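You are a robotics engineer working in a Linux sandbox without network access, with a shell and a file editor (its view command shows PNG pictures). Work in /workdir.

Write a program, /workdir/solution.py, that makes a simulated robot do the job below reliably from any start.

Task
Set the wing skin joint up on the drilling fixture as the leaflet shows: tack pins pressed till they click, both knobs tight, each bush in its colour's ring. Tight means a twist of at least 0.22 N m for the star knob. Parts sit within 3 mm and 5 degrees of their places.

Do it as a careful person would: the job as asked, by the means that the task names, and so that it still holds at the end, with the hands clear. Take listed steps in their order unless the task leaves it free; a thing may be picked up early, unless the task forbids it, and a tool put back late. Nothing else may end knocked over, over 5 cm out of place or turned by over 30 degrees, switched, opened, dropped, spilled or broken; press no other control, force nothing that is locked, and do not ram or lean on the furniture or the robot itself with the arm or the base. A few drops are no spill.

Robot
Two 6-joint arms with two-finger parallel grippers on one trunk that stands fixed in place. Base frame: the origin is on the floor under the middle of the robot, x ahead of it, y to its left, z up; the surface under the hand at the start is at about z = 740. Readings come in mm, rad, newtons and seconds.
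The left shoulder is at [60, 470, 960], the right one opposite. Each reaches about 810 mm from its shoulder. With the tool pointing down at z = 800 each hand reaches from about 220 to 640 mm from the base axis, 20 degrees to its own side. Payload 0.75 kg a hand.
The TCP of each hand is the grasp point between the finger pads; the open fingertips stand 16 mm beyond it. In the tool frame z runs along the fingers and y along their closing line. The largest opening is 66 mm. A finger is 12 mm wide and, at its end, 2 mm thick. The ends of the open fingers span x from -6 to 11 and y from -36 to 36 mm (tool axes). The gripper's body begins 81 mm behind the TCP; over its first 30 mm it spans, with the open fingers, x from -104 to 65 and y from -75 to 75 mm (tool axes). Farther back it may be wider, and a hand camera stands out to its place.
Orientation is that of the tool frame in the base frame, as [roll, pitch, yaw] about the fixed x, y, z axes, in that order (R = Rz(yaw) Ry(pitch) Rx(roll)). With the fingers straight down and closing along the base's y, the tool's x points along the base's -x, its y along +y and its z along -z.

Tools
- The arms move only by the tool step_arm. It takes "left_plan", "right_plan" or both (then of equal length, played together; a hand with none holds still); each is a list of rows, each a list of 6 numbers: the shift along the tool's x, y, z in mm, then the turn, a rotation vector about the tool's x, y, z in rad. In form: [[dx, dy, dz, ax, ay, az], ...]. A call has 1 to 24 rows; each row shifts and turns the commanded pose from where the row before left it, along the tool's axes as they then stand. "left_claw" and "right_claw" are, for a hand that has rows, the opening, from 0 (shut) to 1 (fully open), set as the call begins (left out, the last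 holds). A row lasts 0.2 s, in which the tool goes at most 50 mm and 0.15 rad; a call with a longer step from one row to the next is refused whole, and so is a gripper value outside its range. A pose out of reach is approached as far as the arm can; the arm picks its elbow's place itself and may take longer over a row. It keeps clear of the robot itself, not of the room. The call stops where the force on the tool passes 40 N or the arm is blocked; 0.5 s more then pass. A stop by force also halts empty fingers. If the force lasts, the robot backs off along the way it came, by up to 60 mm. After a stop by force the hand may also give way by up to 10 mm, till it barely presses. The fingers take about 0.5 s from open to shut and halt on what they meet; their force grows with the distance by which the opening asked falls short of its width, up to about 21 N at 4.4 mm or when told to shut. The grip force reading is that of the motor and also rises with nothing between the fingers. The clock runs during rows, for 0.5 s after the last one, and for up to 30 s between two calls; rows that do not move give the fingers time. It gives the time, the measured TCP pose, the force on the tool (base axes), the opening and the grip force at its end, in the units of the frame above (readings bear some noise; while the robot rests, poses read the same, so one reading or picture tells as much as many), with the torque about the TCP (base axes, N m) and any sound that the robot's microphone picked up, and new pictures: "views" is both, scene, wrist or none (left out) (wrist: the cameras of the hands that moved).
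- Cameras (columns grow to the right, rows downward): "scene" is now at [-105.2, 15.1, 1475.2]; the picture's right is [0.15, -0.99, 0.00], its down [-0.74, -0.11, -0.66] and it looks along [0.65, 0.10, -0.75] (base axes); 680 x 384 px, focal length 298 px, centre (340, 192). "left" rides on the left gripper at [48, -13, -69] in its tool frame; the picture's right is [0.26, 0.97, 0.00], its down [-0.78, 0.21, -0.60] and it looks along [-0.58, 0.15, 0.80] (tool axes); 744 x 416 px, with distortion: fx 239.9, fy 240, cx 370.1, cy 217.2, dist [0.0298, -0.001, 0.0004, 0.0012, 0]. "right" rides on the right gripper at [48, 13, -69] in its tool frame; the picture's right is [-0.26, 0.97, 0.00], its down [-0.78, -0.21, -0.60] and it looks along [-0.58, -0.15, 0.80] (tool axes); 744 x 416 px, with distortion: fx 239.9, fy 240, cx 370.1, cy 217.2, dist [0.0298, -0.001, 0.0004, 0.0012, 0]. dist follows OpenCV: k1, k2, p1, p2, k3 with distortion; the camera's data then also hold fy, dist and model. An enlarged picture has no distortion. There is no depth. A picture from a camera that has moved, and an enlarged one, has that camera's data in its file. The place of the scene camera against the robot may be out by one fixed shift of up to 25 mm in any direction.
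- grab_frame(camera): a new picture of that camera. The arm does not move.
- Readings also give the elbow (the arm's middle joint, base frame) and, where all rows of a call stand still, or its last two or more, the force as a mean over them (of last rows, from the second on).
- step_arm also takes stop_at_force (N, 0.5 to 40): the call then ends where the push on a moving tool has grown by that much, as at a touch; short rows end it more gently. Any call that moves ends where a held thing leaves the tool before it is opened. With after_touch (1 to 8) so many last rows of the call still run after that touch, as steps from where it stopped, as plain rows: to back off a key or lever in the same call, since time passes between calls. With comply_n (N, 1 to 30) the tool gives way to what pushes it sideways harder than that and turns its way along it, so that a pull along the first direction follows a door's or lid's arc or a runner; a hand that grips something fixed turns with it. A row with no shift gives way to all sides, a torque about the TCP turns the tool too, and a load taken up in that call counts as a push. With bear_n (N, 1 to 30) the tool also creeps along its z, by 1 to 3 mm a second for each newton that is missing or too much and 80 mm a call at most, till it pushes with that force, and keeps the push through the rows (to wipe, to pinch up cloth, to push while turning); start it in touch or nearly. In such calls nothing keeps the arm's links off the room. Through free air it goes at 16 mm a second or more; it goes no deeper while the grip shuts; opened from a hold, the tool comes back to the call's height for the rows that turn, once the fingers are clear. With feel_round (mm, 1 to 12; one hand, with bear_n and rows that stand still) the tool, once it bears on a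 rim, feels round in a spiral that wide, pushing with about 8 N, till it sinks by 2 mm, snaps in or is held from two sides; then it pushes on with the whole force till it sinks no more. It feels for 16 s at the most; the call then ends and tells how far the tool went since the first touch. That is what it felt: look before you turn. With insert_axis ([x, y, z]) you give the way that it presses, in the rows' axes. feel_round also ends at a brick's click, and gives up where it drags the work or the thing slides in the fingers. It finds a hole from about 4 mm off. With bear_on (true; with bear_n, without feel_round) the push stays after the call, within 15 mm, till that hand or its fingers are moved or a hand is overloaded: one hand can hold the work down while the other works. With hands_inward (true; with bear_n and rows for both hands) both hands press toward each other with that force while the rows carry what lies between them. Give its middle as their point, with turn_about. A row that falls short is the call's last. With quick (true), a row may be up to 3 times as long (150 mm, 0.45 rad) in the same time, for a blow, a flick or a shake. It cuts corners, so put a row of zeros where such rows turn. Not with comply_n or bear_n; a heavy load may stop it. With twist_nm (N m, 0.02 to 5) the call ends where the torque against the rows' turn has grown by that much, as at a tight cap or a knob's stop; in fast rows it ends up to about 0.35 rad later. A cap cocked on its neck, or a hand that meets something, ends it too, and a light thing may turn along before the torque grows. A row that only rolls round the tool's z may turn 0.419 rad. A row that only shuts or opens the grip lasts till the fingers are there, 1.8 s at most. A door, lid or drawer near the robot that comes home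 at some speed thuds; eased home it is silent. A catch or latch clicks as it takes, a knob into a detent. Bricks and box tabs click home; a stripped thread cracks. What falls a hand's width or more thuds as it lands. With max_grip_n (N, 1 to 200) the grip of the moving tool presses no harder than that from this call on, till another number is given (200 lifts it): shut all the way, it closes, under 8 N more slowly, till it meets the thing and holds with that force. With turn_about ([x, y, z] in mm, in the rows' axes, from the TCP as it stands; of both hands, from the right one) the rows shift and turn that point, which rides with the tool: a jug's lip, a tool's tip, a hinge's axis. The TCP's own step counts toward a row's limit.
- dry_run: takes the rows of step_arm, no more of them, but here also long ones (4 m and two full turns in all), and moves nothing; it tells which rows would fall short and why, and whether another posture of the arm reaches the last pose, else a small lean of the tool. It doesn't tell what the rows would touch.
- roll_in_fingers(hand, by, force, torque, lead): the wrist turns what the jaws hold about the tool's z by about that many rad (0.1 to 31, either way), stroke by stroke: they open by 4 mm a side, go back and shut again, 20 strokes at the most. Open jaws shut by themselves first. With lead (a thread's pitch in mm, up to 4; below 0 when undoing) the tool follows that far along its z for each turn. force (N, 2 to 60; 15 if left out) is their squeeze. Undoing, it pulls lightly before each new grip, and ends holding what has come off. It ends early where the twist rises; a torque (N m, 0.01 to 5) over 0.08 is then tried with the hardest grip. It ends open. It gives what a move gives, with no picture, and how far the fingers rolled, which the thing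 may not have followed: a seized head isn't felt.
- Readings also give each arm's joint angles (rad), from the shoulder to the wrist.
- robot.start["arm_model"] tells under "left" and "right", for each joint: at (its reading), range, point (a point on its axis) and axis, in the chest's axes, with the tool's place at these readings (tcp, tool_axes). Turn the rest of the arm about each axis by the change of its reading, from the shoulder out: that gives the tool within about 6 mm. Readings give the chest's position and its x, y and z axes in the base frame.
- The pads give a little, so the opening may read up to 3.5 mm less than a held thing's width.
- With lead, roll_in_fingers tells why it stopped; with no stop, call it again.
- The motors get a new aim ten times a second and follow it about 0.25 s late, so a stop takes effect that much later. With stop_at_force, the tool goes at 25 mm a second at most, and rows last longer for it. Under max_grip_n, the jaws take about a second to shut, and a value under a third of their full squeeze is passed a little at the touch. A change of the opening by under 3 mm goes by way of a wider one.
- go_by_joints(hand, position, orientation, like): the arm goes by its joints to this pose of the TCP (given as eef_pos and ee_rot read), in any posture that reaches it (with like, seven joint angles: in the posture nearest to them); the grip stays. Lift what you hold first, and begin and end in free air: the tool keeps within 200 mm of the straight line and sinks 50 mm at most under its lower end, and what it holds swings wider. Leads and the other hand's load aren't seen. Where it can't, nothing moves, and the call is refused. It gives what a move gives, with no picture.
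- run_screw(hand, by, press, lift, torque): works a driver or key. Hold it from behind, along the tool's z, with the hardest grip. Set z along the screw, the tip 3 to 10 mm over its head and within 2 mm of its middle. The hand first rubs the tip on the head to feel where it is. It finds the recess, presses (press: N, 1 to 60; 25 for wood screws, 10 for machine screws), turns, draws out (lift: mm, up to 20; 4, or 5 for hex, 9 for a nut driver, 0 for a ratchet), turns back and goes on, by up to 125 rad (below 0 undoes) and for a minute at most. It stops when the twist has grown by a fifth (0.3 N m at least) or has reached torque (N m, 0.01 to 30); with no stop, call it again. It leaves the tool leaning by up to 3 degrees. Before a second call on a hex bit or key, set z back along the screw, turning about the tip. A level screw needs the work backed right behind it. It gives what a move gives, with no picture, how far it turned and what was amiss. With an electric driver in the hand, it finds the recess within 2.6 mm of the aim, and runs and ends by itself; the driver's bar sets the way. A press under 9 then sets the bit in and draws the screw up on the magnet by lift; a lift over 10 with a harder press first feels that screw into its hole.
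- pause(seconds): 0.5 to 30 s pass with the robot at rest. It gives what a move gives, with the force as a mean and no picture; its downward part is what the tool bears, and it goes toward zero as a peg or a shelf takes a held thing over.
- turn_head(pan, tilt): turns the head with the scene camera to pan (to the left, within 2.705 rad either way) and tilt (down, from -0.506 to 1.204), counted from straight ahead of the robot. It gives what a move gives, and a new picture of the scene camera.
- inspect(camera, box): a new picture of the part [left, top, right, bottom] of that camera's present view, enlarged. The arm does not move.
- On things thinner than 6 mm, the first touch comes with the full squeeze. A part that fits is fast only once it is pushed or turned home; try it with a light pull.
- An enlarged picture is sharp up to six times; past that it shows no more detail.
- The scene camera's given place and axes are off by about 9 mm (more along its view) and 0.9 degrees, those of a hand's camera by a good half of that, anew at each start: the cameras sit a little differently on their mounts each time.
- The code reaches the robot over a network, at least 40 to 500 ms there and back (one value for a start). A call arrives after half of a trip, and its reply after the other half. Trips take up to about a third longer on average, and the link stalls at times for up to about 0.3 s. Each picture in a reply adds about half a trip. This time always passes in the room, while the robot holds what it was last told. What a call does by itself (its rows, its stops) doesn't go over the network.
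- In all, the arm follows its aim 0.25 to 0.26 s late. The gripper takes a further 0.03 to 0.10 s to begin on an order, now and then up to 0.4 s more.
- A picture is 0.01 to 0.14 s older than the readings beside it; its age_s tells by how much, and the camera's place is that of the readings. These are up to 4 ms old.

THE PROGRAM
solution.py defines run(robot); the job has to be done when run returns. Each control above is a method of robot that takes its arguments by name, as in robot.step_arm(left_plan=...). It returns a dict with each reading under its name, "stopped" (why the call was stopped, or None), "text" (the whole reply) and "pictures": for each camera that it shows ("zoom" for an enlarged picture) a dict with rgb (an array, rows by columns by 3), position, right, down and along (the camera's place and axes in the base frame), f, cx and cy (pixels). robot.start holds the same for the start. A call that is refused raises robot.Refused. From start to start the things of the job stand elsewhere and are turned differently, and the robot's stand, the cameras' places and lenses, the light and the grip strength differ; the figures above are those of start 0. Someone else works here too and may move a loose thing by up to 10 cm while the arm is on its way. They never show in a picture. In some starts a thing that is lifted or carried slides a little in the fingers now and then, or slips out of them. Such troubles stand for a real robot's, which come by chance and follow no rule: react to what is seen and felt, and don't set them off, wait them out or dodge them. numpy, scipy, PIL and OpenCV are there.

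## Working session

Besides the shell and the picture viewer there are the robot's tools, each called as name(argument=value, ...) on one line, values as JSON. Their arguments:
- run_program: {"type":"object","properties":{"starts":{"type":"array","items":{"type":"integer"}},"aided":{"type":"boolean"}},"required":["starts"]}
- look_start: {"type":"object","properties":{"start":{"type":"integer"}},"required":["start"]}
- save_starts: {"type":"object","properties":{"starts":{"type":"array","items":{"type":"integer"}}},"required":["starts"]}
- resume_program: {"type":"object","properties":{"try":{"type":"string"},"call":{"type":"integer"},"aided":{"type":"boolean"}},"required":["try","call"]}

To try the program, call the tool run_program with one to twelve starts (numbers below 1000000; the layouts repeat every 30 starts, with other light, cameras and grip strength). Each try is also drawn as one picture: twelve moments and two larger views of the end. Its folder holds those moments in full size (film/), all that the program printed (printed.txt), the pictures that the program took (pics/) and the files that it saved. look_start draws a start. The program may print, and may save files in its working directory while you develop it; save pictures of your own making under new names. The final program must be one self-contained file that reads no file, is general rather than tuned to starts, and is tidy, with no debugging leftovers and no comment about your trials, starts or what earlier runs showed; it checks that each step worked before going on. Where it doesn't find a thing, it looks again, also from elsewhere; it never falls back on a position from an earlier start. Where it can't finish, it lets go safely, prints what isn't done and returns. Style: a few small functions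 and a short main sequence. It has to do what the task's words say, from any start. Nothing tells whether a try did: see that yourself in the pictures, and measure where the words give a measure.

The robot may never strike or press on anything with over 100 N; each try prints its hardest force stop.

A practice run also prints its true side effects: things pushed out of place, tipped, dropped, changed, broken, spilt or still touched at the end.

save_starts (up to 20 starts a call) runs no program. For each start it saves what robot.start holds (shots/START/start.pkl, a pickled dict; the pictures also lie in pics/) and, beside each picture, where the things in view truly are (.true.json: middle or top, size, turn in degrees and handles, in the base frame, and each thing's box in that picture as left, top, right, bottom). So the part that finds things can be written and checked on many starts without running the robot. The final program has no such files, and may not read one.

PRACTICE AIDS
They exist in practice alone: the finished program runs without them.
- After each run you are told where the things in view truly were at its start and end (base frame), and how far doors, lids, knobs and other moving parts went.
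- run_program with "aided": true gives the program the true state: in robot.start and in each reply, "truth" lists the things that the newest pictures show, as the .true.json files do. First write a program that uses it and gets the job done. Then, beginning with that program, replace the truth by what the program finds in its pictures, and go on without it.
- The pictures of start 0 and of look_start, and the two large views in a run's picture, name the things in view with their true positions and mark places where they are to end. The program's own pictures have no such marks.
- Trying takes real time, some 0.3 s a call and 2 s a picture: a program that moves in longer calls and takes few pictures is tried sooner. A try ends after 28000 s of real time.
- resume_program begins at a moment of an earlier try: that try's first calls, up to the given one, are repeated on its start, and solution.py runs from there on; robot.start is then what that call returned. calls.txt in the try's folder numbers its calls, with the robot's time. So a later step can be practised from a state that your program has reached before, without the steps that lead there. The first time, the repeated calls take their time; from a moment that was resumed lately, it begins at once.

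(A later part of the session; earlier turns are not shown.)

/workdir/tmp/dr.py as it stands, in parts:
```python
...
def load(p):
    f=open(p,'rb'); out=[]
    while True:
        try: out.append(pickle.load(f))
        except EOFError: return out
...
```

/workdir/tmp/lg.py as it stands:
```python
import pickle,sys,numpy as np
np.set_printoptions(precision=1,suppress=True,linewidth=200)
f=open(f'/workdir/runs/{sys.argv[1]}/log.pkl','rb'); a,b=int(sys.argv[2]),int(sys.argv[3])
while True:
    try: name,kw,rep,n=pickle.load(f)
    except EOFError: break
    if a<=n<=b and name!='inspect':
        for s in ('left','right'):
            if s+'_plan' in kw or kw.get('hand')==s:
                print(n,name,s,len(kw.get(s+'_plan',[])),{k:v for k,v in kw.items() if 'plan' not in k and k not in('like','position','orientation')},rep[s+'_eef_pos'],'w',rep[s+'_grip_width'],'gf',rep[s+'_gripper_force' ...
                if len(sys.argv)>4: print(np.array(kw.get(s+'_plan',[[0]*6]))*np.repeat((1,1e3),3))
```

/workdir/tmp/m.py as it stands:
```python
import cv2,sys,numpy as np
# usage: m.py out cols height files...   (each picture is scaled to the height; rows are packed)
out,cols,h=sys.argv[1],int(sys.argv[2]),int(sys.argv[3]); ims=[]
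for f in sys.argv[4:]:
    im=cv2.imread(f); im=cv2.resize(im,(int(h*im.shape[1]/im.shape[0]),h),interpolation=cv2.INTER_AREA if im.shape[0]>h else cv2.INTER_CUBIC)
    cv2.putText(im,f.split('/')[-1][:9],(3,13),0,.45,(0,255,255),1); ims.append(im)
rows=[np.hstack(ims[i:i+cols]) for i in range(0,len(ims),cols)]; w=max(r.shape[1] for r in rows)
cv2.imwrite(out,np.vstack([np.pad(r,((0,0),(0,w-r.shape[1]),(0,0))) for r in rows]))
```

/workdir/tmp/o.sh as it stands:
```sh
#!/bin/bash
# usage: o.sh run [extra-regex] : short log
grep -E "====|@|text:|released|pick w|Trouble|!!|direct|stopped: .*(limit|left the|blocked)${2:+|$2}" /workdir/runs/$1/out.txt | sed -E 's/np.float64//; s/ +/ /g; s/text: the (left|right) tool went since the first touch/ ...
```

run_program(starts=[3,4,5,2])

```text
start 3: the program ran to its end; ended at 482 s after 206 calls; force stops 0; side effects: none; picture: runs/026_start3/film.png
truly, at the start (base frame, mm): backing board middle [316.0, 325.0, 748.0], turned -87.0 degrees; skin panel middle [525.0, 303.0, 752.0], turned 154.0 degrees; skin panel middle [595.0, 546.0, 752.0], turned 1.0 degrees; primed splice stringer middle [312.0, 43.0, 752.0], turned -85.0 degrees; drill jig bar middle [466.0, -216.0, 746.0], turned 0.0 degrees; blue slip bush middle [575.0, -476.0, 761.0], turned -38.0 degrees; blue slip bush middle [369.0, -277.0, 761.0], turned -102.0 degrees; yellow slip bush middle [685.0, -168.0, 761.0], turned -92.0 degrees; yellow slip bush middle [708.0, -374.0, 761.0], turned 111.0 degrees; white slip bush middle [284.0, -359.0, 761.0], turned 116.0 degrees; white slip bush middle [590.0, -156.0, 761.0], turned 28.0 degrees; brass spacer middle [403.0, -69.0, 752.0], turned -118.0 degrees; brass spacer middle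 [282.0, -277.0, 752.0], turned 67.0 degrees; copper tack pin middle [423.0, -320.0, 784.0], turned -90.0 degrees; copper tack pin middle [423.0, -370.0, 784.0], turned -90.0 degrees; copper tack pin middle [469.0, -320.0, 784.0], turned -90.0 degrees
truly, at the end (base frame, mm): backing board middle [316.0, 325.0, 748.0], turned -87.0 degrees; skin panel middle [525.0, 303.0, 752.0], turned 154.0 degrees; skin panel middle [595.0, 546.0, 752.0], turned 1.0 degrees; primed splice stringer middle [500.0, 40.0, 784.0], turned -90.0 degrees; drill jig bar middle [466.0, -216.0, 746.0], turned 0.0 degrees; blue slip bush middle [575.0, -476.0, 761.0], turned -38.0 degrees; blue slip bush middle [369.0, -277.0, 761.0], turned -102.0 degrees; yellow slip bush middle [685.0, -168.0, 761.0], turned -92.0 degrees; yellow slip bush middle [708.0, -374.0, 761.0], turned 111.0 degrees; white slip bush middle [284.0, -359.0, 761.0], turned 116.0 degrees; white slip bush middle [590.0, -156.0, 761.0], turned 28.0 degrees; brass spacer middle [396.0, 47.0, 752.0], turned 142.0 degrees; brass spacer middle [501.0, -115.0, 788.0], turned 19.0 degrees; copper tack pin middle [423.0, -320.0, 784.0], turned -90.0 degrees; copper tack pin middle [423.0, -370.0, 784.0], turned -90.0 degrees; copper tack pin middle [469.0, -320.0, 784.0], turned -90.0 degrees

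start 4: the program ran to its end; ended at 643 s after 267 calls; force stops 1, the hardest at 40 N; side effects: none; picture: runs/026_start4/film.png
truly, at the start (base frame, mm): backing board middle [352.0, 341.0, 748.0], turned -96.0 degrees; skin panel middle [581.0, 358.0, 752.0], turned 169.0 degrees; skin panel middle [483.0, 539.0, 752.0], turned -180.0 degrees; primed splice stringer middle [349.0, 30.0, 752.0], turned -102.0 degrees; drill jig bar middle [471.0, -199.0, 746.0], turned 1.0 degrees; blue slip bush middle [340.0, -285.0, 761.0], turned 124.0 degrees; blue slip bush middle [623.0, -25.0, 761.0], turned 1.0 degrees; yellow slip bush middle [297.0, -348.0, 761.0], turned -165.0 degrees; yellow slip bush middle [739.0, -287.0, 761.0], turned -172.0 degrees; white slip bush middle [386.0, -298.0, 761.0], turned 125.0 degrees; white slip bush middle [537.0, -475.0, 761.0], turned -58.0 degrees; brass spacer middle [393.0, -437.0, 752.0], turned -72.0 degrees; brass spacer middle [380.0, -358.0, 752.0], turned 36.0 degrees; copper tack pin middle [449.0, -323.0, 784.0], turned -90.0 degrees; copper tack pin middle [448.0, -373.0, 784.0], turned -90.0 degrees; copper tack pin middle [495.0, -324.0, 784.0], turned -90.0 degrees
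truly, at the end (base frame, mm): backing board middle [352.0, 341.0, 748.0], turned -96.0 degrees; skin panel middle [581.0, 358.0, 752.0], turned 169.0 degrees; skin panel middle [483.0, 539.0, 752.0], turned -180.0 degrees; primed splice stringer middle [501.0, 39.0, 784.0], turned -90.0 degrees; drill jig bar middle [504.0, 41.0, 821.0], turned 92.0 degrees; blue slip bush middle [340.0, -285.0, 761.0], turned 124.0 degrees; blue slip bush middle [623.0, -25.0, 761.0], turned 1.0 degrees; yellow slip bush middle [297.0, -348.0, 761.0], turned -165.0 degrees; yellow slip bush middle [739.0, -287.0, 761.0], turned -172.0 degrees; white slip bush middle [386.0, -298.0, 761.0], turned 125.0 degrees; white slip bush middle [537.0, -475.0, 761.0], turned -58.0 degrees; brass spacer middle [501.0, -115.0, 788.0], turned 119.0 degrees; copper tack pin middle [449.0, -323.0, 784.0], turned -90.0 degrees; copper tack pin middle [448.0, -373.0, 784.0], turned -90.0 degrees; copper tack pin middle [495.0, -324.0, 784.0], turned -90.0 degrees; copper tack pin middle [494.0, -374.0, 784.0], turned -90.0 degrees

start 5: the program ran to its end; ended at 1307 s after 517 calls; force stops 0; side effects: none; picture: runs/026_start5/film.png
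truly, at the start (base frame, mm): backing board middle [377.0, 367.0, 748.0], turned -72.0 degrees; skin panel middle [573.0, 306.0, 752.0], turned 3.0 degrees; skin panel middle [587.0, 440.0, 752.0], turned -8.0 degrees; primed splice stringer middle [344.0, 64.0, 752.0], turned -81.0 degrees; drill jig bar middle [450.0, -197.0, 746.0], turned 5.0 degrees; blue slip bush middle [297.0, -421.0, 761.0], turned -35.0 degrees; blue slip bush middle [640.0, -124.0, 761.0], turned -56.0 degrees; yellow slip bush middle [534.0, -277.0, 761.0], turned 156.0 degrees; yellow slip bush middle [631.0, -278.0, 761.0], turned 80.0 degrees; white slip bush middle [675.0, -317.0, 761.0], turned -73.0 degrees; white slip bush middle [757.0, -346.0, 761.0], turned -14.0 degrees; brass spacer middle [429.0, -486.0, 752.0], turned 126.0 degrees; brass spacer middle [609.0, -456.0, 752.0], turned 4.0 degrees; copper tack pin middle [423.0, -320.0, 784.0], turned -90.0 degrees; copper tack pin middle [423.0, -370.0, 784.0], turned -90.0 degrees; copper tack pin middle [469.0, -320.0, 784.0], turned -90.0 degrees
truly, at the end (base frame, mm): backing board middle [377.0, 367.0, 748.0], turned -72.0 degrees; skin panel middle [573.0, 306.0, 752.0], turned 3.0 degrees; skin panel middle [587.0, 440.0, 752.0], turned -8.0 degrees; primed splice stringer middle [500.0, 39.0, 784.0], turned -90.0 degrees; drill jig bar middle [335.0, -4.0, 746.0], turned 91.0 degrees; blue slip bush middle [297.0, -421.0, 761.0], turned -35.0 degrees; blue slip bush middle [640.0, -124.0, 761.0], turned -56.0 degrees; yellow slip bush middle [534.0, -277.0, 761.0], turned 156.0 degrees; yellow slip bush middle [631.0, -278.0, 761.0], turned 80.0 degrees; white slip bush middle [675.0, -317.0, 761.0], turned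 -73.0 degrees; white slip bush middle [757.0, -346.0, 761.0], turned -14.0 degrees; brass spacer middle [607.0, 171.0, 751.0], turned -180.0 degrees; brass spacer middle [653.0, -421.0, 751.0], turned -65.0 degrees; copper tack pin middle [423.0, -320.0, 784.0], turned -90.0 degrees; copper tack pin middle [423.0, -370.0, 784.0], turned -90.0 degrees; copper tack pin middle [469.0, -320.0, 784.0], turned -90.0 degrees

start 2: the program ran to its end; ended at 658 s after 262 calls; force stops 0; side effects: none; picture: runs/026_start2/film.png
truly, at the start (base frame, mm): backing board middle [270.0, 431.0, 748.0], turned 88.0 degrees; skin panel middle [436.0, 269.0, 752.0], turned -5.0 degrees; skin panel middle [452.0, 398.0, 752.0], turned 0.0 degrees; primed splice stringer middle [291.0, -38.0, 752.0], turned -75.0 degrees; drill jig bar middle [414.0, -270.0, 746.0], turned 0.0 degrees; blue slip bush middle [582.0, -101.0, 761.0], turned 170.0 degrees; blue slip bush middle [514.0, -202.0, 761.0], turned -116.0 degrees; yellow slip bush middle [469.0, -326.0, 761.0], turned -2.0 degrees; yellow slip bush middle [603.0, -146.0, 761.0], turned -139.0 degrees; white slip bush middle [626.0, -472.0, 761.0], turned 47.0 degrees; white slip bush middle [704.0, -329.0, 761.0], turned -83.0 degrees; brass spacer middle [360.0, -614.0, 752.0], turned 103.0 degrees; brass spacer middle [306.0, -387.0, 752.0], turned 107.0 degrees; copper tack pin middle [373.0, -370.0, 784.0], turned -90.0 degrees; copper tack pin middle [373.0, -420.0, 784.0], turned -90.0 degrees; copper tack pin middle [419.0, -370.0, 784.0], turned -90.0 degrees
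truly, at the end (base frame, mm): backing board middle [270.0, 431.0, 748.0], turned 88.0 degrees; skin panel middle [436.0, 269.0, 752.0], turned -5.0 degrees; skin panel middle [452.0, 398.0, 752.0], turned 0.0 degrees; primed splice stringer middle [450.0, -9.0, 784.0], turned -90.0 degrees; drill jig bar middle [450.0, -10.0, 806.0], turned 90.0 degrees; blue slip bush middle [582.0, -101.0, 761.0], turned 170.0 degrees; blue slip bush middle [514.0, -202.0, 761.0], turned -116.0 degrees; yellow slip bush middle [469.0, -326.0, 761.0], turned -2.0 degrees; yellow slip bush middle [603.0, -146.0, 761.0], turned -139.0 degrees; white slip bush middle [626.0, -472.0, 761.0], turned 47.0 degrees; white slip bush middle [704.0, -329.0, 761.0], turned -83.0 degrees; brass spacer middle [451.0, -165.0, 788.0], turned 179.0 degrees; copper tack pin middle [373.0, -370.0, 784.0], turned -90.0 degrees; copper tack pin middle [373.0, -420.0, 784.0], turned -90.0 degrees; copper tack pin middle [419.0, -370.0, 784.0], turned -90.0 degrees; copper tack pin middle [419.0, -420.0, 784.0], turned -90.0 degrees
```

```bash
cd /workdir; for s in 2 3 4 5; do echo "--- $s"; bash tmp/o.sh 026_start$s | cut -c1-120 | grep -v "pick w\|released\|direct"; done
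```

```text
--- 2
 44 131 111 ==== stringer [285. -33. 740.] -> [443. -3. 772.] cost 1.4 ('right', (20.0), 20)
 64 196 158 went: [0.2, 0.3, -5.1]
 66 196 161 @ felt s 0.8 l [-0.8 -0.3] z [41.1 42.1] roll -0.31 -0.00 F [1. 0.4 1. ]
 77 215 179 @ pushed 0 s 0.6 l [-0.1 -0.4] z [-4.6 -4.1] roll -0.00 -0.00 F [-3.4 2.8 9.8]
 81 222 185 ==== spacer [ 361. -608. 740.] -> [ 445. -158. 776.] cost 0.3 ('right', (1.0), 38)
 108 283 232 @ pushed 0 s -0.4 l [-0.4 -0.4] z [-6.5 -6.5] roll -0.00 -0.01 F [-5.8 5. 15.6]
 112 290 240 ==== spacer [ 304. -381. 740.] -> [278. -3. 740.] cost 0.4 ('right', (1.0), 38)
 121 314 253 stopped: stopped in row 1 (right hand): the held thing left the tool; the commanded pose is now the measure
 121 314 253 !! the right arm stopped: stopped in row 1 (right hand): the held thing left the tool; the commanded pose i
 130 330 268 ==== spacer [ 309. -382. 740.] -> [278. -3. 740.] cost 0.4 ('right', (1.0), 38)
 148 373 297 @ pushed 0 s 0.6 l [-1.4 -1.4] z [-5.9 -5.9] roll -0.01 -0.01 F [-11.7 -3.3 15.8]
 152 380 302 ==== spacer [278. -3. 740.] -> [441. 152. 776.] cost 0.2 ('left', (1.0), 38)
 181 450 354 @ pushed 0 s -1.0 l [-0.3 -0.3] z [-6.3 -6.3] roll 0.00 -0.00 F [ 2.2 4.6 14.8]
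 185 456 361 ==== jig [ 410. -264. 740.] -> [443. -3. 800.] cost 1.9 ('right', (20.0), 66.0)
 203 525 410 went: [0.3, 1.1, -1.8]
 205 525 413 @ felt s -0.4 l [-0.4 -0. ] z [17.3 18.1] roll -0.32 -0.00 F [ 5.4 -4.5 7.2]
 213 538 431 @ pushed 0 s -0.4 l [1.2 0.7] z [-4.4 -4.8] roll -0.01 0.00 F [-1.6 1.4 11.1]
 217 546 439 ==== knob [ 335. -476. 740.] -> [ 445. -158. 819.] cost 0.4 ('right', (1.0), 49)
 228 574 455 stopped: stopped in row 9 (right hand): the held thing left the tool; the commanded pose is now the measure
 228 574 455 !! the right arm stopped: stopped in row 9 (right hand): the held thing left the tool; the commanded pose i
 237 588 468 ==== knob [ 339. -450. 740.] -> [ 445. -158. 819.] cost 0.5 ('right', (1.0), 49)
 240 601 475 !! the knob is not where it was
 248 618 488 ==== knob [ 339. -450. 740.] -> [ 445. -158. 819.] cost 0.5 ('right', (1.0), 49)
 251 629 496 !! the knob is not where it was
 259 646 509 ==== knob [ 339. -450. 740.] -> [ 445. -158. 819.] cost 0.5 ('right', (1.0), 49)
 262 658 516 !! the knob is not where it was
--- 3
 45 128 116 ==== stringer [305. 45. 740.] -> [492. 41. 772.] cost 2.1 ('left', (25.0), 20)
 62 181 160 went: [0.4, -0.5, -7.5]
 64 181 162 @ felt s -0.8 l [-0.3 -1.1] z [38.9 39.6] roll -0.30 -0.00 F [-1. -1.6 -0.5]
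 76 202 180 @ pushed 0 s -0.5 l [-0.4 -0.6] z [-4.4 -4.5] roll -0.00 0.00 F [-0.6 -0.7 5.8]
 80 208 186 ==== spacer [ 275. -276. 740.] -> [ 492. -114. 776.] cost 0.7 ('right', (5.0), 38)
 109 277 235 @ pushed 0 s -0.0 l [0.5 0.5] z [-6.1 -6.1] roll -0.01 -0.01 F [ 0.4 1.1 10.2]
 113 282 242 ==== spacer [395. -68. 740.] -> [327. 1. 740.] cost 1.8 ('right', (1.0), 38)
 135 332 277 @ pushed 0 s -0.5 l [1. 1.] z [-7.3 -7.3] roll 0.01 0.01 F [ 9.8 -2. 9.6]
 139 338 282 ==== spacer [327. 1. 740.] -> [492. 196. 776.] cost 0.1 ('left', (1.0), 38)
 145 361 293 !! the spacer is not where it was
 150 372 298 text: left hand out of reach, approached as far as the arm can: row 13 (row 13: the arm is stretched; short
 154 377 307 ==== spacer [387. 49. 740.] -> [492. 196. 776.] cost 0.2 ('left', (1.0), 38)
 155 384 310 text: left hand out of reach, approached as far as the arm can: row 6 (row 6: the arm is stretched; short b
 158 389 313 text: left hand out of reach, approached as far as the arm can: row 2 (row 2: the arm is stretched; short b
 159 390 314 text: left hand out of reach, approached as far as the arm can: row 1 (row 1: the arm is stretched; short b
 160 391 315 text: left hand out of reach, approached as far as the arm can: row 1 (row 1: the arm is stretched; short b
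 161 392 315 text: left hand out of reach, approached as far as the arm can: row 1 (row 1: the arm is stretched; short b
 162 393 316 text: left hand out of reach, approached as far as the arm can: row 1 (row 1: the arm is stretched; short b
 163 394 317 text: left hand out of reach, approached as far as the arm can: row 2 (row 2: the arm is stretched; short b
 164 395 317 text: left hand out of reach, approached as far as the arm can: row 3 (row 3: the arm is stretched; short b
 165 396 318 text: left hand out of reach, approached as far as the arm can: row 3 (row 3: the arm would meet the robot'
 166 398 319 text: left hand out of reach, approached as far as the arm can: row 3 (row 3: the arm would meet the robot'
 166 398 319 !! the fingers met something above the spacer
 168 400 321 text: left hand out of reach, approached as far as the arm can: row 1 (row 1: joint 2 at its end (1 is at t
 169 402 322 text: left hand out of reach, approached as far as the arm can: row 2 (row 2: the arm is stretched; short b
 170 402 322 text: left hand out of reach, approached as far as the arm can: row 1 (row 1: the arm is stretched; short b
 171 404 323 text: left hand out of reach, approached as far as the arm can: row 2 (row 2: the arm is stretched; short b
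 172 405 324 text: left hand out of reach, approached as far as the arm can: row 1 (row 1: the arm is stretched; short b
 177 413 333 ==== spacer [388. 49. 740.] -> [492. 196. 776.] cost 0.2 ('left', (1.0), 38)
 178 418 335 text: left hand out of reach, approached as far as the arm can: row 2 (row 2: the arm would meet the robot'
 179 419 336 text: left hand out of reach, approached as far as the arm can: row 3 (row 3: the arm would meet the robot'
 180 419 337 !! the spacer is not where it was
 185 433 344 text: left hand out of reach, approached as far as the arm can: row 5 (row 5: joint 1, 6 at its end (1 is a
 189 435 351 ==== spacer [387. 49. 740.] -> [492. 196. 776.] cost 0.2 ('left', (1.0), 38)
 190 442 353 text: left hand out of reach, approached as far as the arm can: row 10 (row 10: joint 1, 5, 6 at its end (1
 193 452 359 !! the spacer is not where it was
 198 465 366 text: left hand out of reach, approached as far as the arm can: row 3 (row 3: joint 5 at its end (1 is at t
 202 466 373 ==== spacer [387. 49. 740.] -> [492. 196. 776.] cost 0.2 ('left', (1.0), 38)
 203 472 375 text: left hand out of reach, approached as far as the arm can: row 2 (row 2: joint 5 at its end (1 is at t
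 206 482 381 !! the spacer is not where it was
--- 4
 45 127 111 ==== stringer [356. 18. 740.] -> [507. 28. 772.] cost 1.8 ('left', (25.0), 20)
 65 194 164 went: [0.4, -0.2, -8.8]
 67 194 167 @ felt s -0.8 l [-0.5 -1.1] z [37. 39.3] roll -0.31 -0.01 F [-1.3 -0.1 0.5]
 78 213 185 @ pushed 0 s -0.6 l [-0.6 -0.5] z [-4.6 -4.3] roll -0.00 -0.00 F [-2.6 -2.6 9.3]
 82 219 191 ==== spacer [ 386. -369. 740.] -> [ 507. -127. 776.] cost 0.6 ('right', (5.0), 38)
 105 274 229 @ pushed 0 s 0.6 l [-0.6 -0.6] z [30.3 30.3] roll -0.01 0.00 F [ 2.5 -0.3 15.1]
 113 291 245 @ pushed 9 s 0.3 l [0.1 0.1] z [-5.7 -5.7] roll -0.00 0.00 F [ 1.7 1. 13.7]
 117 297 253 ==== spacer [ 399. -448. 740.] -> [342. -12. 740.] cost 0.4 ('right', (1.0), 38)
 134 335 280 @ pushed 0 s -3.6 l [-0.6 -0.6] z [-8.4 -8.4] roll -0.01 0.02 F [-9.9 0.2 5.3]
 138 340 285 ==== spacer [342. -12. 740.] -> [507. 183. 776.] cost 0.1 ('left', (1.0), 38)
 166 408 334 @ pushed 0 s -0.5 l [0.5 0.5] z [-6.2 -6.2] roll 0.01 -0.01 F [ 2.2 2.3 15.7]
 170 414 340 ==== jig [ 477. -211. 740.] -> [342. -12. 740.] cost 0.9 ('right', (15.0), 66.0)
 192 470 384 @ pushed 0 s 2.0 l [-1.1 -2.6] z [-5.9 -6.9] roll -0.00 0.00 F [-6.7 4.9 9.4]
 196 476 389 ==== jig [342. -12. 740.] -> [507. 28. 800.] cost 1.8 ('left', (25.0), 66.0)
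 220 562 450 went: [0.5, -1.3, -1.1]
 222 562 452 @ felt s -0.8 l [-0.2 0. ] z [17.2 17.5] roll -0.30 -0.00 F [21.7 14. 8.7]
 228 571 463 @ pushed 0 s -0.8 l [ 0.2 -0.4] z [7.1 6.7] roll -0.01 0.00 F [18. 9.1 18.8]
 232 579 473 @ pushed 9 s -0.9 l [ 0.3 -0.5] z [7.2 6.7] roll -0.01 0.00 F [14.8 9.4 13.7]
 236 587 482 @ pushed 10 s -0.9 l [ 0.3 -0.5] z [7.1 6.8] roll 0.00 0.00 F [ 6.9 -0.2 13.8]
 240 595 492 @ pushed 11 s -0.8 l [ 0.2 -0.5] z [7.1 6.8] roll 0.01 0.00 F [11.8 4.6 17.3]
 244 603 501 @ pushed 12 s -0.8 l [ 0.2 -0.6] z [7.1 6.8] roll 0.01 0.00 F [ 2. -4.5 15.5]
 248 612 508 !! the jig does not go in
 250 616 512 stopped: stopped in row 6 (left hand): the force on the tool passed its limit at 40 N (the readings are fro
 250 616 512 !! the left arm stopped: stopped in row 6 (left hand): the force on the tool passed its limit at 40 N (the 
 258 630 526 ==== jig [586. -21. 740.] -> [507. 28. 800.] cost inf None
 258 630 526 !! the jig is out of reach
 261 630 533 ==== jig [586. -21. 740.] -> [507. 28. 800.] cost inf None
 261 630 533 !! the jig is out of reach
 264 630 539 ==== jig [586. -20. 740.] -> [507. 28. 800.] cost inf None
 264 630 539 !! the jig is out of reach
 267 630 545 ==== jig [586. -20. 740.] -> [507. 28. 800.] cost inf None
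 267 630 545 !! the jig is out of reach
--- 5
 44 131 115 ==== stringer [345. 62. 740.] -> [501. 36. 772.] cost 2.2 ('left', (25.0), 20)
 61 182 155 went: [0.2, -0.3, -6.5]
 63 182 159 @ felt s -0.7 l [-0.8 -1. ] z [37.1 42.4] roll -0.31 -0.02 F [0.7 0.5 0. ]
 74 202 178 @ pushed 0 s -0.5 l [ 0.3 -0.1] z [-4.4 -4.6] roll -0.00 0.00 F [7.4 7.7 8. ]
 78 209 184 ==== spacer [ 602. -461. 740.] -> [ 498. -119. 776.] cost 0.2 ('right', (5.0), 38)
 91 247 205 stopped: stopped in row 1 (right hand): the held thing left the tool; the commanded pose is now the measured
 91 247 205 !! the right arm stopped: stopped in row 1 (right hand): the held thing left the tool; the commanded pose is
 96 257 211 text: right hand out of reach, approached as far as the arm can: row 14 (row 14: the arm is stretched; short
 100 261 220 ==== spacer [ 601. -456. 740.] -> [ 498. -119. 776.] cost 0.2 ('right', (5.0), 38)
 101 269 222 text: right hand out of reach, approached as far as the arm can: row 1 (row 1: the arm is stretched; short 
 113 301 241 text: right hand out of reach, approached as far as the arm can: row 15 (row 15: the arm is stretched; shor
 114 303 242 text: right hand out of reach, approached as far as the arm can: row 2 (row 2: the arm is stretched; short 
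 118 307 248 text: right hand out of reach, approached as far as the arm can: row 1 (row 1: the arm is stretched; short 
 119 308 249 text: right hand out of reach, approached as far as the arm can: row 1 (row 1: the arm is stretched; short 
 120 309 250 text: right hand out of reach, approached as far as the arm can: row 1 (row 1: the arm is stretched; short 
 121 310 251 text: right hand out of reach, approached as far as the arm can: row 1 (row 1: the arm is stretched; short 
 122 311 252 text: right hand out of reach, approached as far as the arm can: row 1 (row 1: the arm is stretched; short 
 123 312 253 text: right hand out of reach, approached as far as the arm can: row 1 (row 1: the arm is stretched; short 
 124 314 254 text: right hand out of reach, approached as far as the arm can: row 1 (row 1: the arm is stretched; short 
 125 315 255 text: right hand out of reach, approached as far as the arm can: row 1 (row 1: the arm is stretched; short 
 146 354 287 @ pushed 0 s -134.6 l [-316.9 -316.9] z [-11. -11.] roll -0.02 -0.06 F [ 3. -1.8 1. ]
 150 360 292 ==== spacer [ 421. -488. 740.] -> [336. -4. 740.] cost 0.3 ('right', (1.0), 38)
 151 365 295 text: right hand out of reach, approached as far as the arm can: row 12 (row 12: the arm is stretched; shor
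 152 366 296 text: right hand out of reach, approached as far as the arm can: row 1 (row 1: the arm is stretched; short 
 153 367 296 text: right hand out of reach, approached as far as the arm can: row 1 (row 1: the arm is stretched; short 
 154 368 297 text: right hand out of reach, approached as far as the arm can: row 1 (row 1: the arm is stretched; short 
 166 407 319 text: right hand out of reach, approached as far as the arm can: row 16 (row 16: the arm is stretched; shor
 177 428 337 @ pushed 0 s 4.0 l [-2. -2.] z [-7. -7.] roll -0.00 -0.01 F [-14.6 0.8 11.9]
 181 435 341 ==== spacer [336. -4. 740.] -> [503. 191. 776.] cost 0.1 ('left', (1.0), 38)
 182 440 343 text: right hand out of reach, approached as far as the arm can: row 14 (row 14: the arm is stretched; shor
 183 441 344 text: right hand out of reach, approached as far as the arm can: row 3 (row 3: the arm is stretched; short 
 185 450 348 text: left hand out of reach, approached as far as the arm can: row 21 (row 21: the arm would meet the othe
 186 451 349 text: left hand out of reach, approached as far as the arm can: row 1 (row 1: the arm would meet the other 
 188 453 351 text: left hand out of reach, approached as far as the arm can: row 1 (row 1: the arm would meet the other 
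 189 454 352 text: left hand out of reach, approached as far as the arm can: row 1 (row 1: the arm would meet the other 
 190 455 353 text: left hand out of reach, approached as far as the arm can: row 1 (row 1: the arm would meet the other 
 191 456 353 text: left hand out of reach, approached as far as the arm can: row 1 (row 1: the arm would meet the other 
 192 457 354 text: left hand out of reach, approached as far as the arm can: row 1 (row 1: the arm would meet the other 
 193 458 354 text: left hand out of reach, approached as far as the arm can: row 1 (row 1: the arm would meet the other 
 194 460 355 text: left hand out of reach, approached as far as the arm can: row 1 (row 1: the arm would meet the other 
 195 461 356 text: left hand out of reach, approached as far as the arm can: row 1 (row 1: the arm would meet the other 
 196 463 357 text: the left wrist leant on something, up to 7 N
 197 465 358 text: the left forearm leant on something, up to 4 N
 211 493 373 !! the fingers met something above the spacer
 216 503 377 text: right hand out of reach, approached as far as the arm can: row 5 (row 5: the arm is stretched; short 
 218 508 380 text: left hand out of reach, approached as far as the arm can: row 11 (row 11: the arm is stretched; short
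 219 509 381 text: left hand out of reach, approached as far as the arm can: row 1 (row 1: the arm is stretched; short b
 223 524 388 text: right hand out of reach, approached as far as the arm can: row 3 (row 3: the arm is stretched; short 
 228 530 398 ==== spacer [340. -2. 740.] -> [503. 191. 776.] cost 0.1 ('left', (1.0), 38)
 231 547 405 text: left hand out of reach, approached as far as the arm can: row 6 (row 6: joint 5 at its end (1 is at t
 236 564 415 text: left hand out of reach, approached as far as the arm can: row 5 (row 5: joint 2 at its end (1 is at t
 237 566 417 text: left hand out of reach, approached as far as the arm can: row 7 (row 7: joint 2 at its end (1 is at t
 253 616 446 text: left hand out of reach, approached as far as the arm can: row 7 (row 7: the arm is stretched; short b
 254 617 447 text: left hand out of reach, approached as far as the arm can: row 1 (row 1: the arm is stretched; short b
 255 618 448 text: left hand out of reach, approached as far as the arm can: row 1 (row 1: joint 2 at its end (1 is at t
 256 620 449 text: left hand out of reach, approached as far as the arm can: row 1 (row 1: the arm is stretched; short b
 257 620 450 text: left hand out of reach, approached as far as the arm can: row 1 (row 1: the arm is stretched; short b
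 258 622 451 text: left hand out of reach, approached as far as the arm can: row 1 (row 1: the arm is stretched; short b
 259 623 452 text: left hand out of reach, approached as far as the arm can: row 1 (row 1: the arm is stretched; short b
 260 624 453 text: left hand out of reach, approached as far as the arm can: row 1 (row 1: the arm is stretched; short b
 267 634 464 @ pushed 0 s 42.3 l [-103.9 -103.9] z [30.6 30.6] roll 0.02 -0.02 F [-1.4 -0.3 -0.4]
 272 644 473 @ pushed 9 s 35.9 l [-106. -106.] z [25.5 25.5] roll 0.01 -0.00 F [-0.8 -1.4 2. ]
 273 649 475 text: left hand out of reach, approached as far as the arm can: row 10 (row 10: joint 2 at its end (1 is at
 275 651 477 text: left hand out of reach, approached as far as the arm can: row 1 (row 1: joint 2 at its end (1 is at t
 277 651 480 @ pushed 10 s 16.3 l [-117.4 -117.4] z [28. 28.] roll 0.01 0.05 F [2.8 3.8 1.3]
 278 654 482 text: left hand out of reach, approached as far as the arm can: row 5 (row 5: joint 2 at its end (1 is at t
 279 655 483 text: left hand out of reach, approached as far as the arm can: row 1 (row 1: joint 2 at its end (1 is at t
 283 663 489 @ pushed 11 s 18.6 l [-113.9 -113.9] z [1. 1.] roll 0.02 0.07 F [-1. -1. -0.1]
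 287 668 494 ==== jig [ 446. -201. 740.] -> [336. -4. 740.] cost 0.2 ('right', (1.0), 66.0)
 288 671 496 text: left hand out of reach, approached as far as the arm can: row 3 (row 3: the arm is stretched; short b
 289 672 496 text: left hand out of reach, approached as far as the arm can: row 1 (row 1: the arm is stretched; short b
 290 673 497 text: left hand out of reach, approached as far as the arm can: row 2 (row 2: the arm is stretched; short b
 293 682 503 !! the jig is not where it was
 295 686 506 text: left hand out of reach, approached as far as the arm can: row 5 (row 5: the arm is stretched; short b
 302 699 513 text: left hand out of reach, approached as far as the arm can: row 1 (row 1: the arm is stretched; short b
 304 706 517 text: right hand out of reach, approached as far as the arm can: row 2 (row 2: the arm would meet the robot
 309 713 529 ==== jig [ 447. -201. 740.] -> [336. -4. 740.] cost 0.2 ('right', (1.0), 66.0)
 310 722 532 text: left hand out of reach, approached as far as the arm can: row 4 (row 4: the arm is stretched; short b
 312 726 535 text: right hand out of reach, approached as far as the arm can: row 1 (row 1: the arm would meet the robot
 328 779 567 text: right hand out of reach, approached as far as the arm can: row 5 (row 5: the arm would meet the robot
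 331 782 572 text: right hand out of reach, approached as far as the arm can: row 1 (row 1: the arm would meet the robot
 332 783 573 text: right hand out of reach, approached as far as the arm can: row 1 (row 1: the arm would meet the robot
 333 784 575 text: right hand out of reach, approached as far as the arm can: row 1 (row 1: the arm would meet the robot
 334 785 576 text: right hand out of reach, approached as far as the arm can: row 1 (row 1: the arm would meet the robot
 335 786 578 text: right hand out of reach, approached as far as the arm can: row 1 (row 1: the arm would meet the robot
 336 787 579 text: right hand out of reach, approached as far as the arm can: row 1 (row 1: the arm would meet the robot
 337 788 580 text: right hand out of reach, approached as far as the arm can: row 1 (row 1: the arm would meet the robot
 338 789 581 text: right hand out of reach, approached as far as the arm can: row 1 (row 1: the arm would meet the robot
 341 791 586 @ pushed 0 s -90.6 l [244. 301.1] z [87.1 85.3] roll -0.02 0.00 F [-12.3 -0.7 7.5]
 342 810 603 text: right hand out of reach, approached as far as the arm can: row 1, 2 (row 1: the arm would meet the ro
 343 811 605 text: right hand out of reach, approached as far as the arm can: row 3 (row 3: the arm would meet the robot
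 345 811 608 @ pushed 9 s -88.2 l [243.2 302.3] z [87.3 85.4] roll -0.03 0.00 F [1.5 0. 6. ]
 346 829 626 text: right hand out of reach, approached as far as the arm can: row 1, 2 (row 1: the arm would meet the ro
 347 831 628 text: right hand out of reach, approached as far as the arm can: row 5 (row 5: the arm would meet the robot
 349 831 631 @ pushed 10 s -88.4 l [243. 302.6] z [87.5 85.6] roll -0.04 0.00 F [ 9.3 -1.6 0.3]
 350 845 643 text: right hand out of reach, approached as far as the arm can: row 1, 2 (row 1: the arm would meet the ro
 351 847 645 text: right hand out of reach, approached as far as the arm can: row 3 (row 3: the arm would meet the robot
 353 847 647 @ pushed 11 s -89.3 l [243.3 303.2] z [87.5 85.7] roll -0.04 0.00 F [ 5.4 -1.9 0.2]
 354 861 660 text: right hand out of reach, approached as far as the arm can: row 1, 2 (row 1: the arm would meet the ro
 357 863 664 @ pushed 12 s -89.9 l [243.5 303.4] z [87.8 85.5] roll -0.04 0.00 F [ 4.2 -1.7 0.3]
 362 870 673 text: right hand out of reach, approached as far as the arm can: row 2 (row 2: the arm would meet the robot
 363 871 674 text: right hand out of reach, approached as far as the arm can: row 1 (row 1: the arm would meet the robot
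 364 872 675 text: right hand out of reach, approached as far as the arm can: row 1 (row 1: the arm would meet the robot
 365 873 676 text: right hand out of reach, approached as far as the arm can: row 1 (row 1: the arm would meet the robot
 366 874 677 text: right hand out of reach, approached as far as the arm can: row 1 (row 1: the arm would meet the robot
 367 876 678 text: right hand out of reach, approached as far as the arm can: row 1 (row 1: the arm would meet the robot
 368 876 680 text: right hand out of reach, approached as far as the arm can: row 1 (row 1: the arm would meet the robot
 369 878 681 text: right hand out of reach, approached as far as the arm can: row 1 (row 1: the arm would meet the robot
 372 880 686 @ pushed 0 s -82.5 l [204.4 254.7] z [87.3 86. ] roll -0.01 0.00 F [-8.2 3.8 2.9]
 373 894 697 text: right hand out of reach, approached as far as the arm can: row 1, 2 (row 1: the arm would meet the ro
 374 895 698 text: right hand out of reach, approached as far as the arm can: row 3 (row 3: the arm would meet the robot
 376 895 701 @ pushed 9 s -81.8 l [203.8 253.6] z [87.3 85.5] roll -0.01 0.00 F [-5.2 3.2 2.3]
 377 909 714 text: right hand out of reach, approached as far as the arm can: row 1, 2 (row 1: the arm would meet the ro
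 380 911 719 @ pushed 10 s -81.5 l [203.5 253.3] z [87.2 85.5] roll -0.01 0.00 F [-3.7 2.4 3.9]
 381 926 731 text: right hand out of reach, approached as far as the arm can: row 1, 2 (row 1: the arm would meet the ro
 384 928 736 @ pushed 11 s -81.3 l [203.4 253.2] z [87.1 85.4] roll -0.01 0.00 F [-4.3 2.7 4.2]
 385 942 749 text: right hand out of reach, approached as far as the arm can: row 1, 2 (row 1: the arm would meet the ro
 388 944 753 @ pushed 12 s -81.3 l [203.3 253.1] z [87.1 85.4] roll -0.01 0.00 F [-4.4 2.8 4.1]
 393 951 760 text: right hand out of reach, approached as far as the arm can: row 2 (row 2: the arm would meet the robot
 394 952 762 text: right hand out of reach, approached as far as the arm can: row 1 (row 1: the arm would meet the robot
 395 953 763 text: right hand out of reach, approached as far as the arm can: row 1 (row 1: the arm would meet the robot
 396 954 765 text: right hand out of reach, approached as far as the arm can: row 1 (row 1: the arm would meet the robot
 397 955 767 text: right hand out of reach, approached as far as the arm can: row 1 (row 1: the arm would meet the robot
 398 956 768 text: right hand out of reach, approached as far as the arm can: row 1 (row 1: the arm would meet the robot
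 399 957 770 text: right hand out of reach, approached as far as the arm can: row 1 (row 1: the arm would meet the robot
 400 958 771 text: right hand out of reach, approached as far as the arm can: row 1 (row 1: the arm would meet the robot
 403 960 777 @ pushed 0 s -57.7 l [170.8 214.2] z [87.2 84.9] roll -0.03 0.01 F [-11.3 9.8 13.9]
 404 978 796 text: right hand out of reach, approached as far as the arm can: row 1, 2 (row 1: the arm would meet the ro
 405 980 798 text: right hand out of reach, approached as far as the arm can: row 2 (row 2: the arm would meet the robot
 407 980 801 @ pushed 9 s -61.5 l [166.4 209.4] z [87.2 85. ] roll -0.03 0.00 F [10. -1.2 4.8]
 408 998 820 text: right hand out of reach, approached as far as the arm can: row 1, 2 (row 1: the arm would meet the ro
 409 1000 822 text: right hand out of reach, approached as far as the arm can: row 3 (row 3: the arm would meet the robo
 411 1000 825 @ pushed 10 s -61.9 l [170.9 203.2] z [87.2 84.7] roll -0.03 0.01 F [-7.1 -2.6 7.5]
 412 1018 844 text: right hand out of reach, approached as far as the arm can: row 1, 2 (row 1: the arm would meet the r
 415 1020 849 @ pushed 11 s -61.7 l [165.7 210.1] z [87.1 85. ] roll -0.03 0.00 F [-6.9 5.3 8.1]
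 416 1038 864 text: right hand out of reach, approached as far as the arm can: row 1, 2 (row 1: the arm would meet the r
 419 1040 868 @ pushed 12 s -62.3 l [161.4 213.2] z [87.4 84.4] roll -0.03 0.01 F [-2.9 2.2 6.3]
 424 1047 875 text: right hand out of reach, approached as far as the arm can: row 2 (row 2: the arm would meet the robo
 425 1048 876 text: right hand out of reach, approached as far as the arm can: row 1 (row 1: the arm would meet the robo
 426 1049 878 text: right hand out of reach, approached as far as the arm can: row 1 (row 1: the arm would meet the robo
 427 1050 879 text: right hand out of reach, approached as far as the arm can: row 1 (row 1: the arm would meet the robo
 428 1051 880 text: right hand out of reach, approached as far as the arm can: row 1 (row 1: the arm would meet the robo
 429 1052 881 text: right hand out of reach, approached as far as the arm can: row 1 (row 1: the arm would meet the robo
 430 1053 883 text: right hand out of reach, approached as far as the arm can: row 1 (row 1: the arm would meet the robo
 431 1054 884 text: right hand out of reach, approached as far as the arm can: row 1 (row 1: the arm would meet the robo
 434 1056 889 @ pushed 0 s -48.7 l [136.8 185.5] z [86.1 86.1] roll 0.02 0.00 F [-12.3 8.8 12.7]
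 435 1075 904 text: right hand out of reach, approached as far as the arm can: row 1, 2 (row 1: the arm would meet the r
 436 1076 906 text: right hand out of reach, approached as far as the arm can: row 3 (row 3: the arm would meet the robo
 438 1076 909 @ pushed 9 s -49.4 l [146. 177.8] z [86.8 85.8] roll 0.01 0.00 F [-12.5 -2.5 12.7]
 439 1094 923 text: right hand out of reach, approached as far as the arm can: row 1, 2 (row 1: the arm would meet the r
 442 1096 927 @ pushed 10 s -48.3 l [143.1 185.6] z [86.6 86.1] roll 0.01 0.00 F [ 5.9 -0.2 5.6]
 443 1115 941 text: right hand out of reach, approached as far as the arm can: row 1, 2 (row 1: the arm would meet the r
 446 1117 945 @ pushed 11 s -48.3 l [143.1 185.6] z [86.7 86.2] roll 0.01 0.00 F [ 5.5 -0.3 5.6]
 447 1135 958 text: right hand out of reach, approached as far as the arm can: row 1, 2 (row 1: the arm would meet the r
 450 1137 963 @ pushed 12 s -48.3 l [142.9 185.6] z [86.7 86.1] roll 0.01 0.00 F [6. 0.5 4.9]
 455 1144 969 text: right hand out of reach, approached as far as the arm can: row 1 (row 1: the arm would meet the robo
 456 1145 970 text: right hand out of reach, approached as far as the arm can: row 1 (row 1: the arm would meet the robo
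 457 1146 971 text: right hand out of reach, approached as far as the arm can: row 1 (row 1: the arm would meet the robo
 458 1147 972 text: right hand out of reach, approached as far as the arm can: row 1 (row 1: the arm would meet the robo
 459 1148 973 text: right hand out of reach, approached as far as the arm can: row 1 (row 1: the arm would meet the robo
 460 1149 974 text: right hand out of reach, approached as far as the arm can: row 1 (row 1: the arm would meet the robo
 461 1150 975 text: right hand out of reach, approached as far as the arm can: row 1 (row 1: the arm would meet the robo
 462 1151 976 text: right hand out of reach, approached as far as the arm can: row 1 (row 1: the arm would meet the robo
 463 1153 977 text: right hand out of reach, approached as far as the arm can: row 3 (row 3: the arm would meet the robo
 465 1153 980 @ pushed 0 s -44.1 l [132.8 170.7] z [85.1 86.6] roll 0.05 -0.00 F [-8. 6.8 9.6]
 466 1171 992 text: right hand out of reach, approached as far as the arm can: row 1, 2 (row 1: the arm would meet the r
 469 1173 996 @ pushed 9 s -47.9 l [132.4 167.5] z [85.3 86.2] roll 0.03 -0.00 F [ 8.8 -1.6 5. ]
 470 1191 1008 text: right hand out of reach, approached as far as the arm can: row 1, 2 (row 1: the arm would meet the 
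 471 1193 1009 text: right hand out of reach, approached as far as the arm can: row 3 (row 3: the arm would meet the rob
 473 1193 1012 @ pushed 10 s -48.5 l [132.4 167.3] z [85.3 86.3] roll 0.03 -0.00 F [6.5 0.9 4.9]
 474 1211 1025 text: right hand out of reach, approached as far as the arm can: row 1, 2 (row 1: the arm would meet the 
 475 1212 1027 text: right hand out of reach, approached as far as the arm can: row 3 (row 3: the arm would meet the rob
 477 1212 1030 @ pushed 11 s -48.8 l [132.4 167.1] z [85.5 86.2] roll 0.03 -0.00 F [ 5.4 -0.2 4.3]
 478 1231 1044 text: right hand out of reach, approached as far as the arm can: row 1, 2 (row 1: the arm would meet the 
 479 1232 1045 text: right hand out of reach, approached as far as the arm can: row 3 (row 3: the arm would meet the rob
 481 1232 1048 @ pushed 12 s -49.0 l [132.4 167.1] z [85.5 86.2] roll 0.03 -0.00 F [5. 0.8 4.3]
 483 1236 1050 !! the jig does not go in
 500 1267 1075 @ pushed 0 s -2.1 l [ 0.9 -0.9] z [-4.8 -5.8] roll 0.01 0.00 F [-9.7 6.1 11.9]
 508 1281 1084 text: left hand out of reach, approached as far as the arm can: row 1 (row 1: the arm is stretched; short
 514 1296 1097 ==== jig [335. -6. 740.] -> [501. 36. 800.] cost 2.1 ('left', (25.0), 66.0)
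 515 1302 1099 text: left hand out of reach, approached as far as the arm can: row 3 (row 3: the arm is stretched; short
 517 1306 1102 !! the jig is not where it was
```

```bash
cd /workdir && sed -i 's/| cut -c1-130; tail/| cut -c1-130 | awk "NR<=${N:-45}"; tail/' tmp/o.sh; cat runs/02[56]_start*/out.txt | grep "stopped:" | sed -E 's/.*stopped: //; s/row [0-9]+//; s/(left|right) hand//' | sort | uniq -c; python - <<'E'
import pickle
def log(run):
    f=open(f'runs/{run}/log.pkl','rb'); L={}
    try:
        while 1:
            e=pickle.load(f); L[e[3]]=e
    except EOFError: return L
L=log('026_start4'); print(L[220][2]['stopped']); print([l for l in L[220][2]['text'].split('\n') if not l.startswith(('left_','right_'))])
L=log('026_start3'); print([l for l in L[150][2]['text'].split('\n') if 'reach' in l], [k for k in L[150][2]])
E
python tmp/lg.py 026_start4 216 234; python tmp/m.py tmp/a.jpg 2 330 runs/026_start2/dbg/0240.jpg runs/026_start2/dbg/022*.jpg
```

```text
      8 stopped in  (): it sank and bears again, or is held from two sides; the commanded pose is now t
     22 stopped in  (): it sank and bears again, or is held from two sides; the commanded pose is now th
      1 stopped in  (): the force on the tool passed its limit at 40 N (the readings are from after the 
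      1 stopped in  (): the force on the tool passed its limit at 40 N (the readings are from after the stop); the commanded pose is now the measured one
     10 stopped in  (): the held thing left the tool; the commanded pose is now the measured one
      3 the arm has no room for the strokes
      2 the force on the tool changed by as much as was asked; the commanded pose is now the measured one
      1 the twist at the wrist rose to the torque asked for
None
['time_s: 562.4', "left joints allow a turn about the tool's z of: [2.094, -3.84]", 'the left tool went since the first touch: [0.5, -1.3, -1.1]', 'chest position: [-0.2, 0.3, 960.0]', 'chest axes: [[1.0, 0.0, 0.0003], [0.0, 1.0, -0.0003], [-0.0003, 0.0003, 1.0]]', 'head pan, tilt: [0.002, 0.881]']
['left hand out of reach, approached as far as the arm can: row 13 (row 13: the arm is stretched; short by 9.0 mm and 0.017 rad)'] ['stopped', 'text', 'time_s', 'left_eef_pos', 'left_ee_rot', 'left_ft_force', 'left_wrist_torque', 'left_grip_width', 'left_gripper_force', 'left_joint angles', 'left_elbow', 'left hand out of reach, approached as far as the arm can', 'right_eef_pos', 'right_ee_rot', 'right_ft_force', 'right_wrist_torque', 'right_grip_width', 'right_gripper_force', 'right_joint angles', 'right_elbow', "left joints allow a turn about the tool's z of", 'chest position', 'chest axes', 'head pan, tilt']
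217 step_arm left 17 {} [491.4, 36.6, 855.9] w 58.1 gf 32.7 F [0.1, 0.1, 0.2] M [0.16, 0.12, 0.03]
218 step_arm left 6 {} [491.6, 36.2, 846.5] w 58.1 gf 33.1 F [1.9, -3.0, 1.5] M [0.22, 0.09, 0.04]
219 step_arm left 6 {} [491.0, 36.6, 843.8] w 58.1 gf 32.8 F [2.1, -1.2, 1.0] M [0.09, 0.02, 0.03]
220 step_arm left 2 {'bear_n': 8, 'feel_round': 3, 'insert_axis': [0.3895714294339906, -0.31984612880212254, 0.8636738708905426]} [492.1, 35.1, 840.2] w 58.1 gf 33.0 F [-14.0, 21.7, 8.7] M [0.04, 0.12, -0.51]
223 step_arm left 6 {} [494.2, 35.6, 838.0] w 58.1 gf 33.3 F [-14.6, 20.8, 8.5] M [0.29, -0.09, -0.34]
224 step_arm left 6 {} [496.5, 35.9, 829.2] w 58.1 gf 33.1 F [-14.4, 19.2, 5.5] M [0.25, -0.21, -0.22]
225 step_arm left 6 {} [498.4, 36.7, 828.1] w 57.9 gf 33.2 F [-17.7, 21.5, 6.8] M [0.24, -0.22, -0.42]
226 step_arm left 6 {} [498.8, 35.2, 826.9] w 57.9 gf 32.6 F [-9.1, 18.0, 18.8] M [0.37, 0.39, -0.38]
229 step_arm left 24 {} [498.8, 32.1, 824.0] w 57.9 gf 33.0 F [-9.2, 14.4, 13.4] M [-0.05, -0.01, 0.05]
230 step_arm left 1 {} [498.8, 32.1, 824.0] w 57.9 gf 32.7 F [-9.4, 14.8, 13.7] M [-0.12, -0.05, 0.05]
233 step_arm left 24 {} [498.8, 30.1, 822.1] w 57.9 gf 33.0 F [6.2, 7.6, 12.3] M [0.2, -0.21, -0.15]
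234 step_arm left 2 {} [498.9, 30.2, 822.0] w 57.9 gf 32.8 F [0.2, 6.9, 13.8] M [-0.03, 0.21, -0.2]
```

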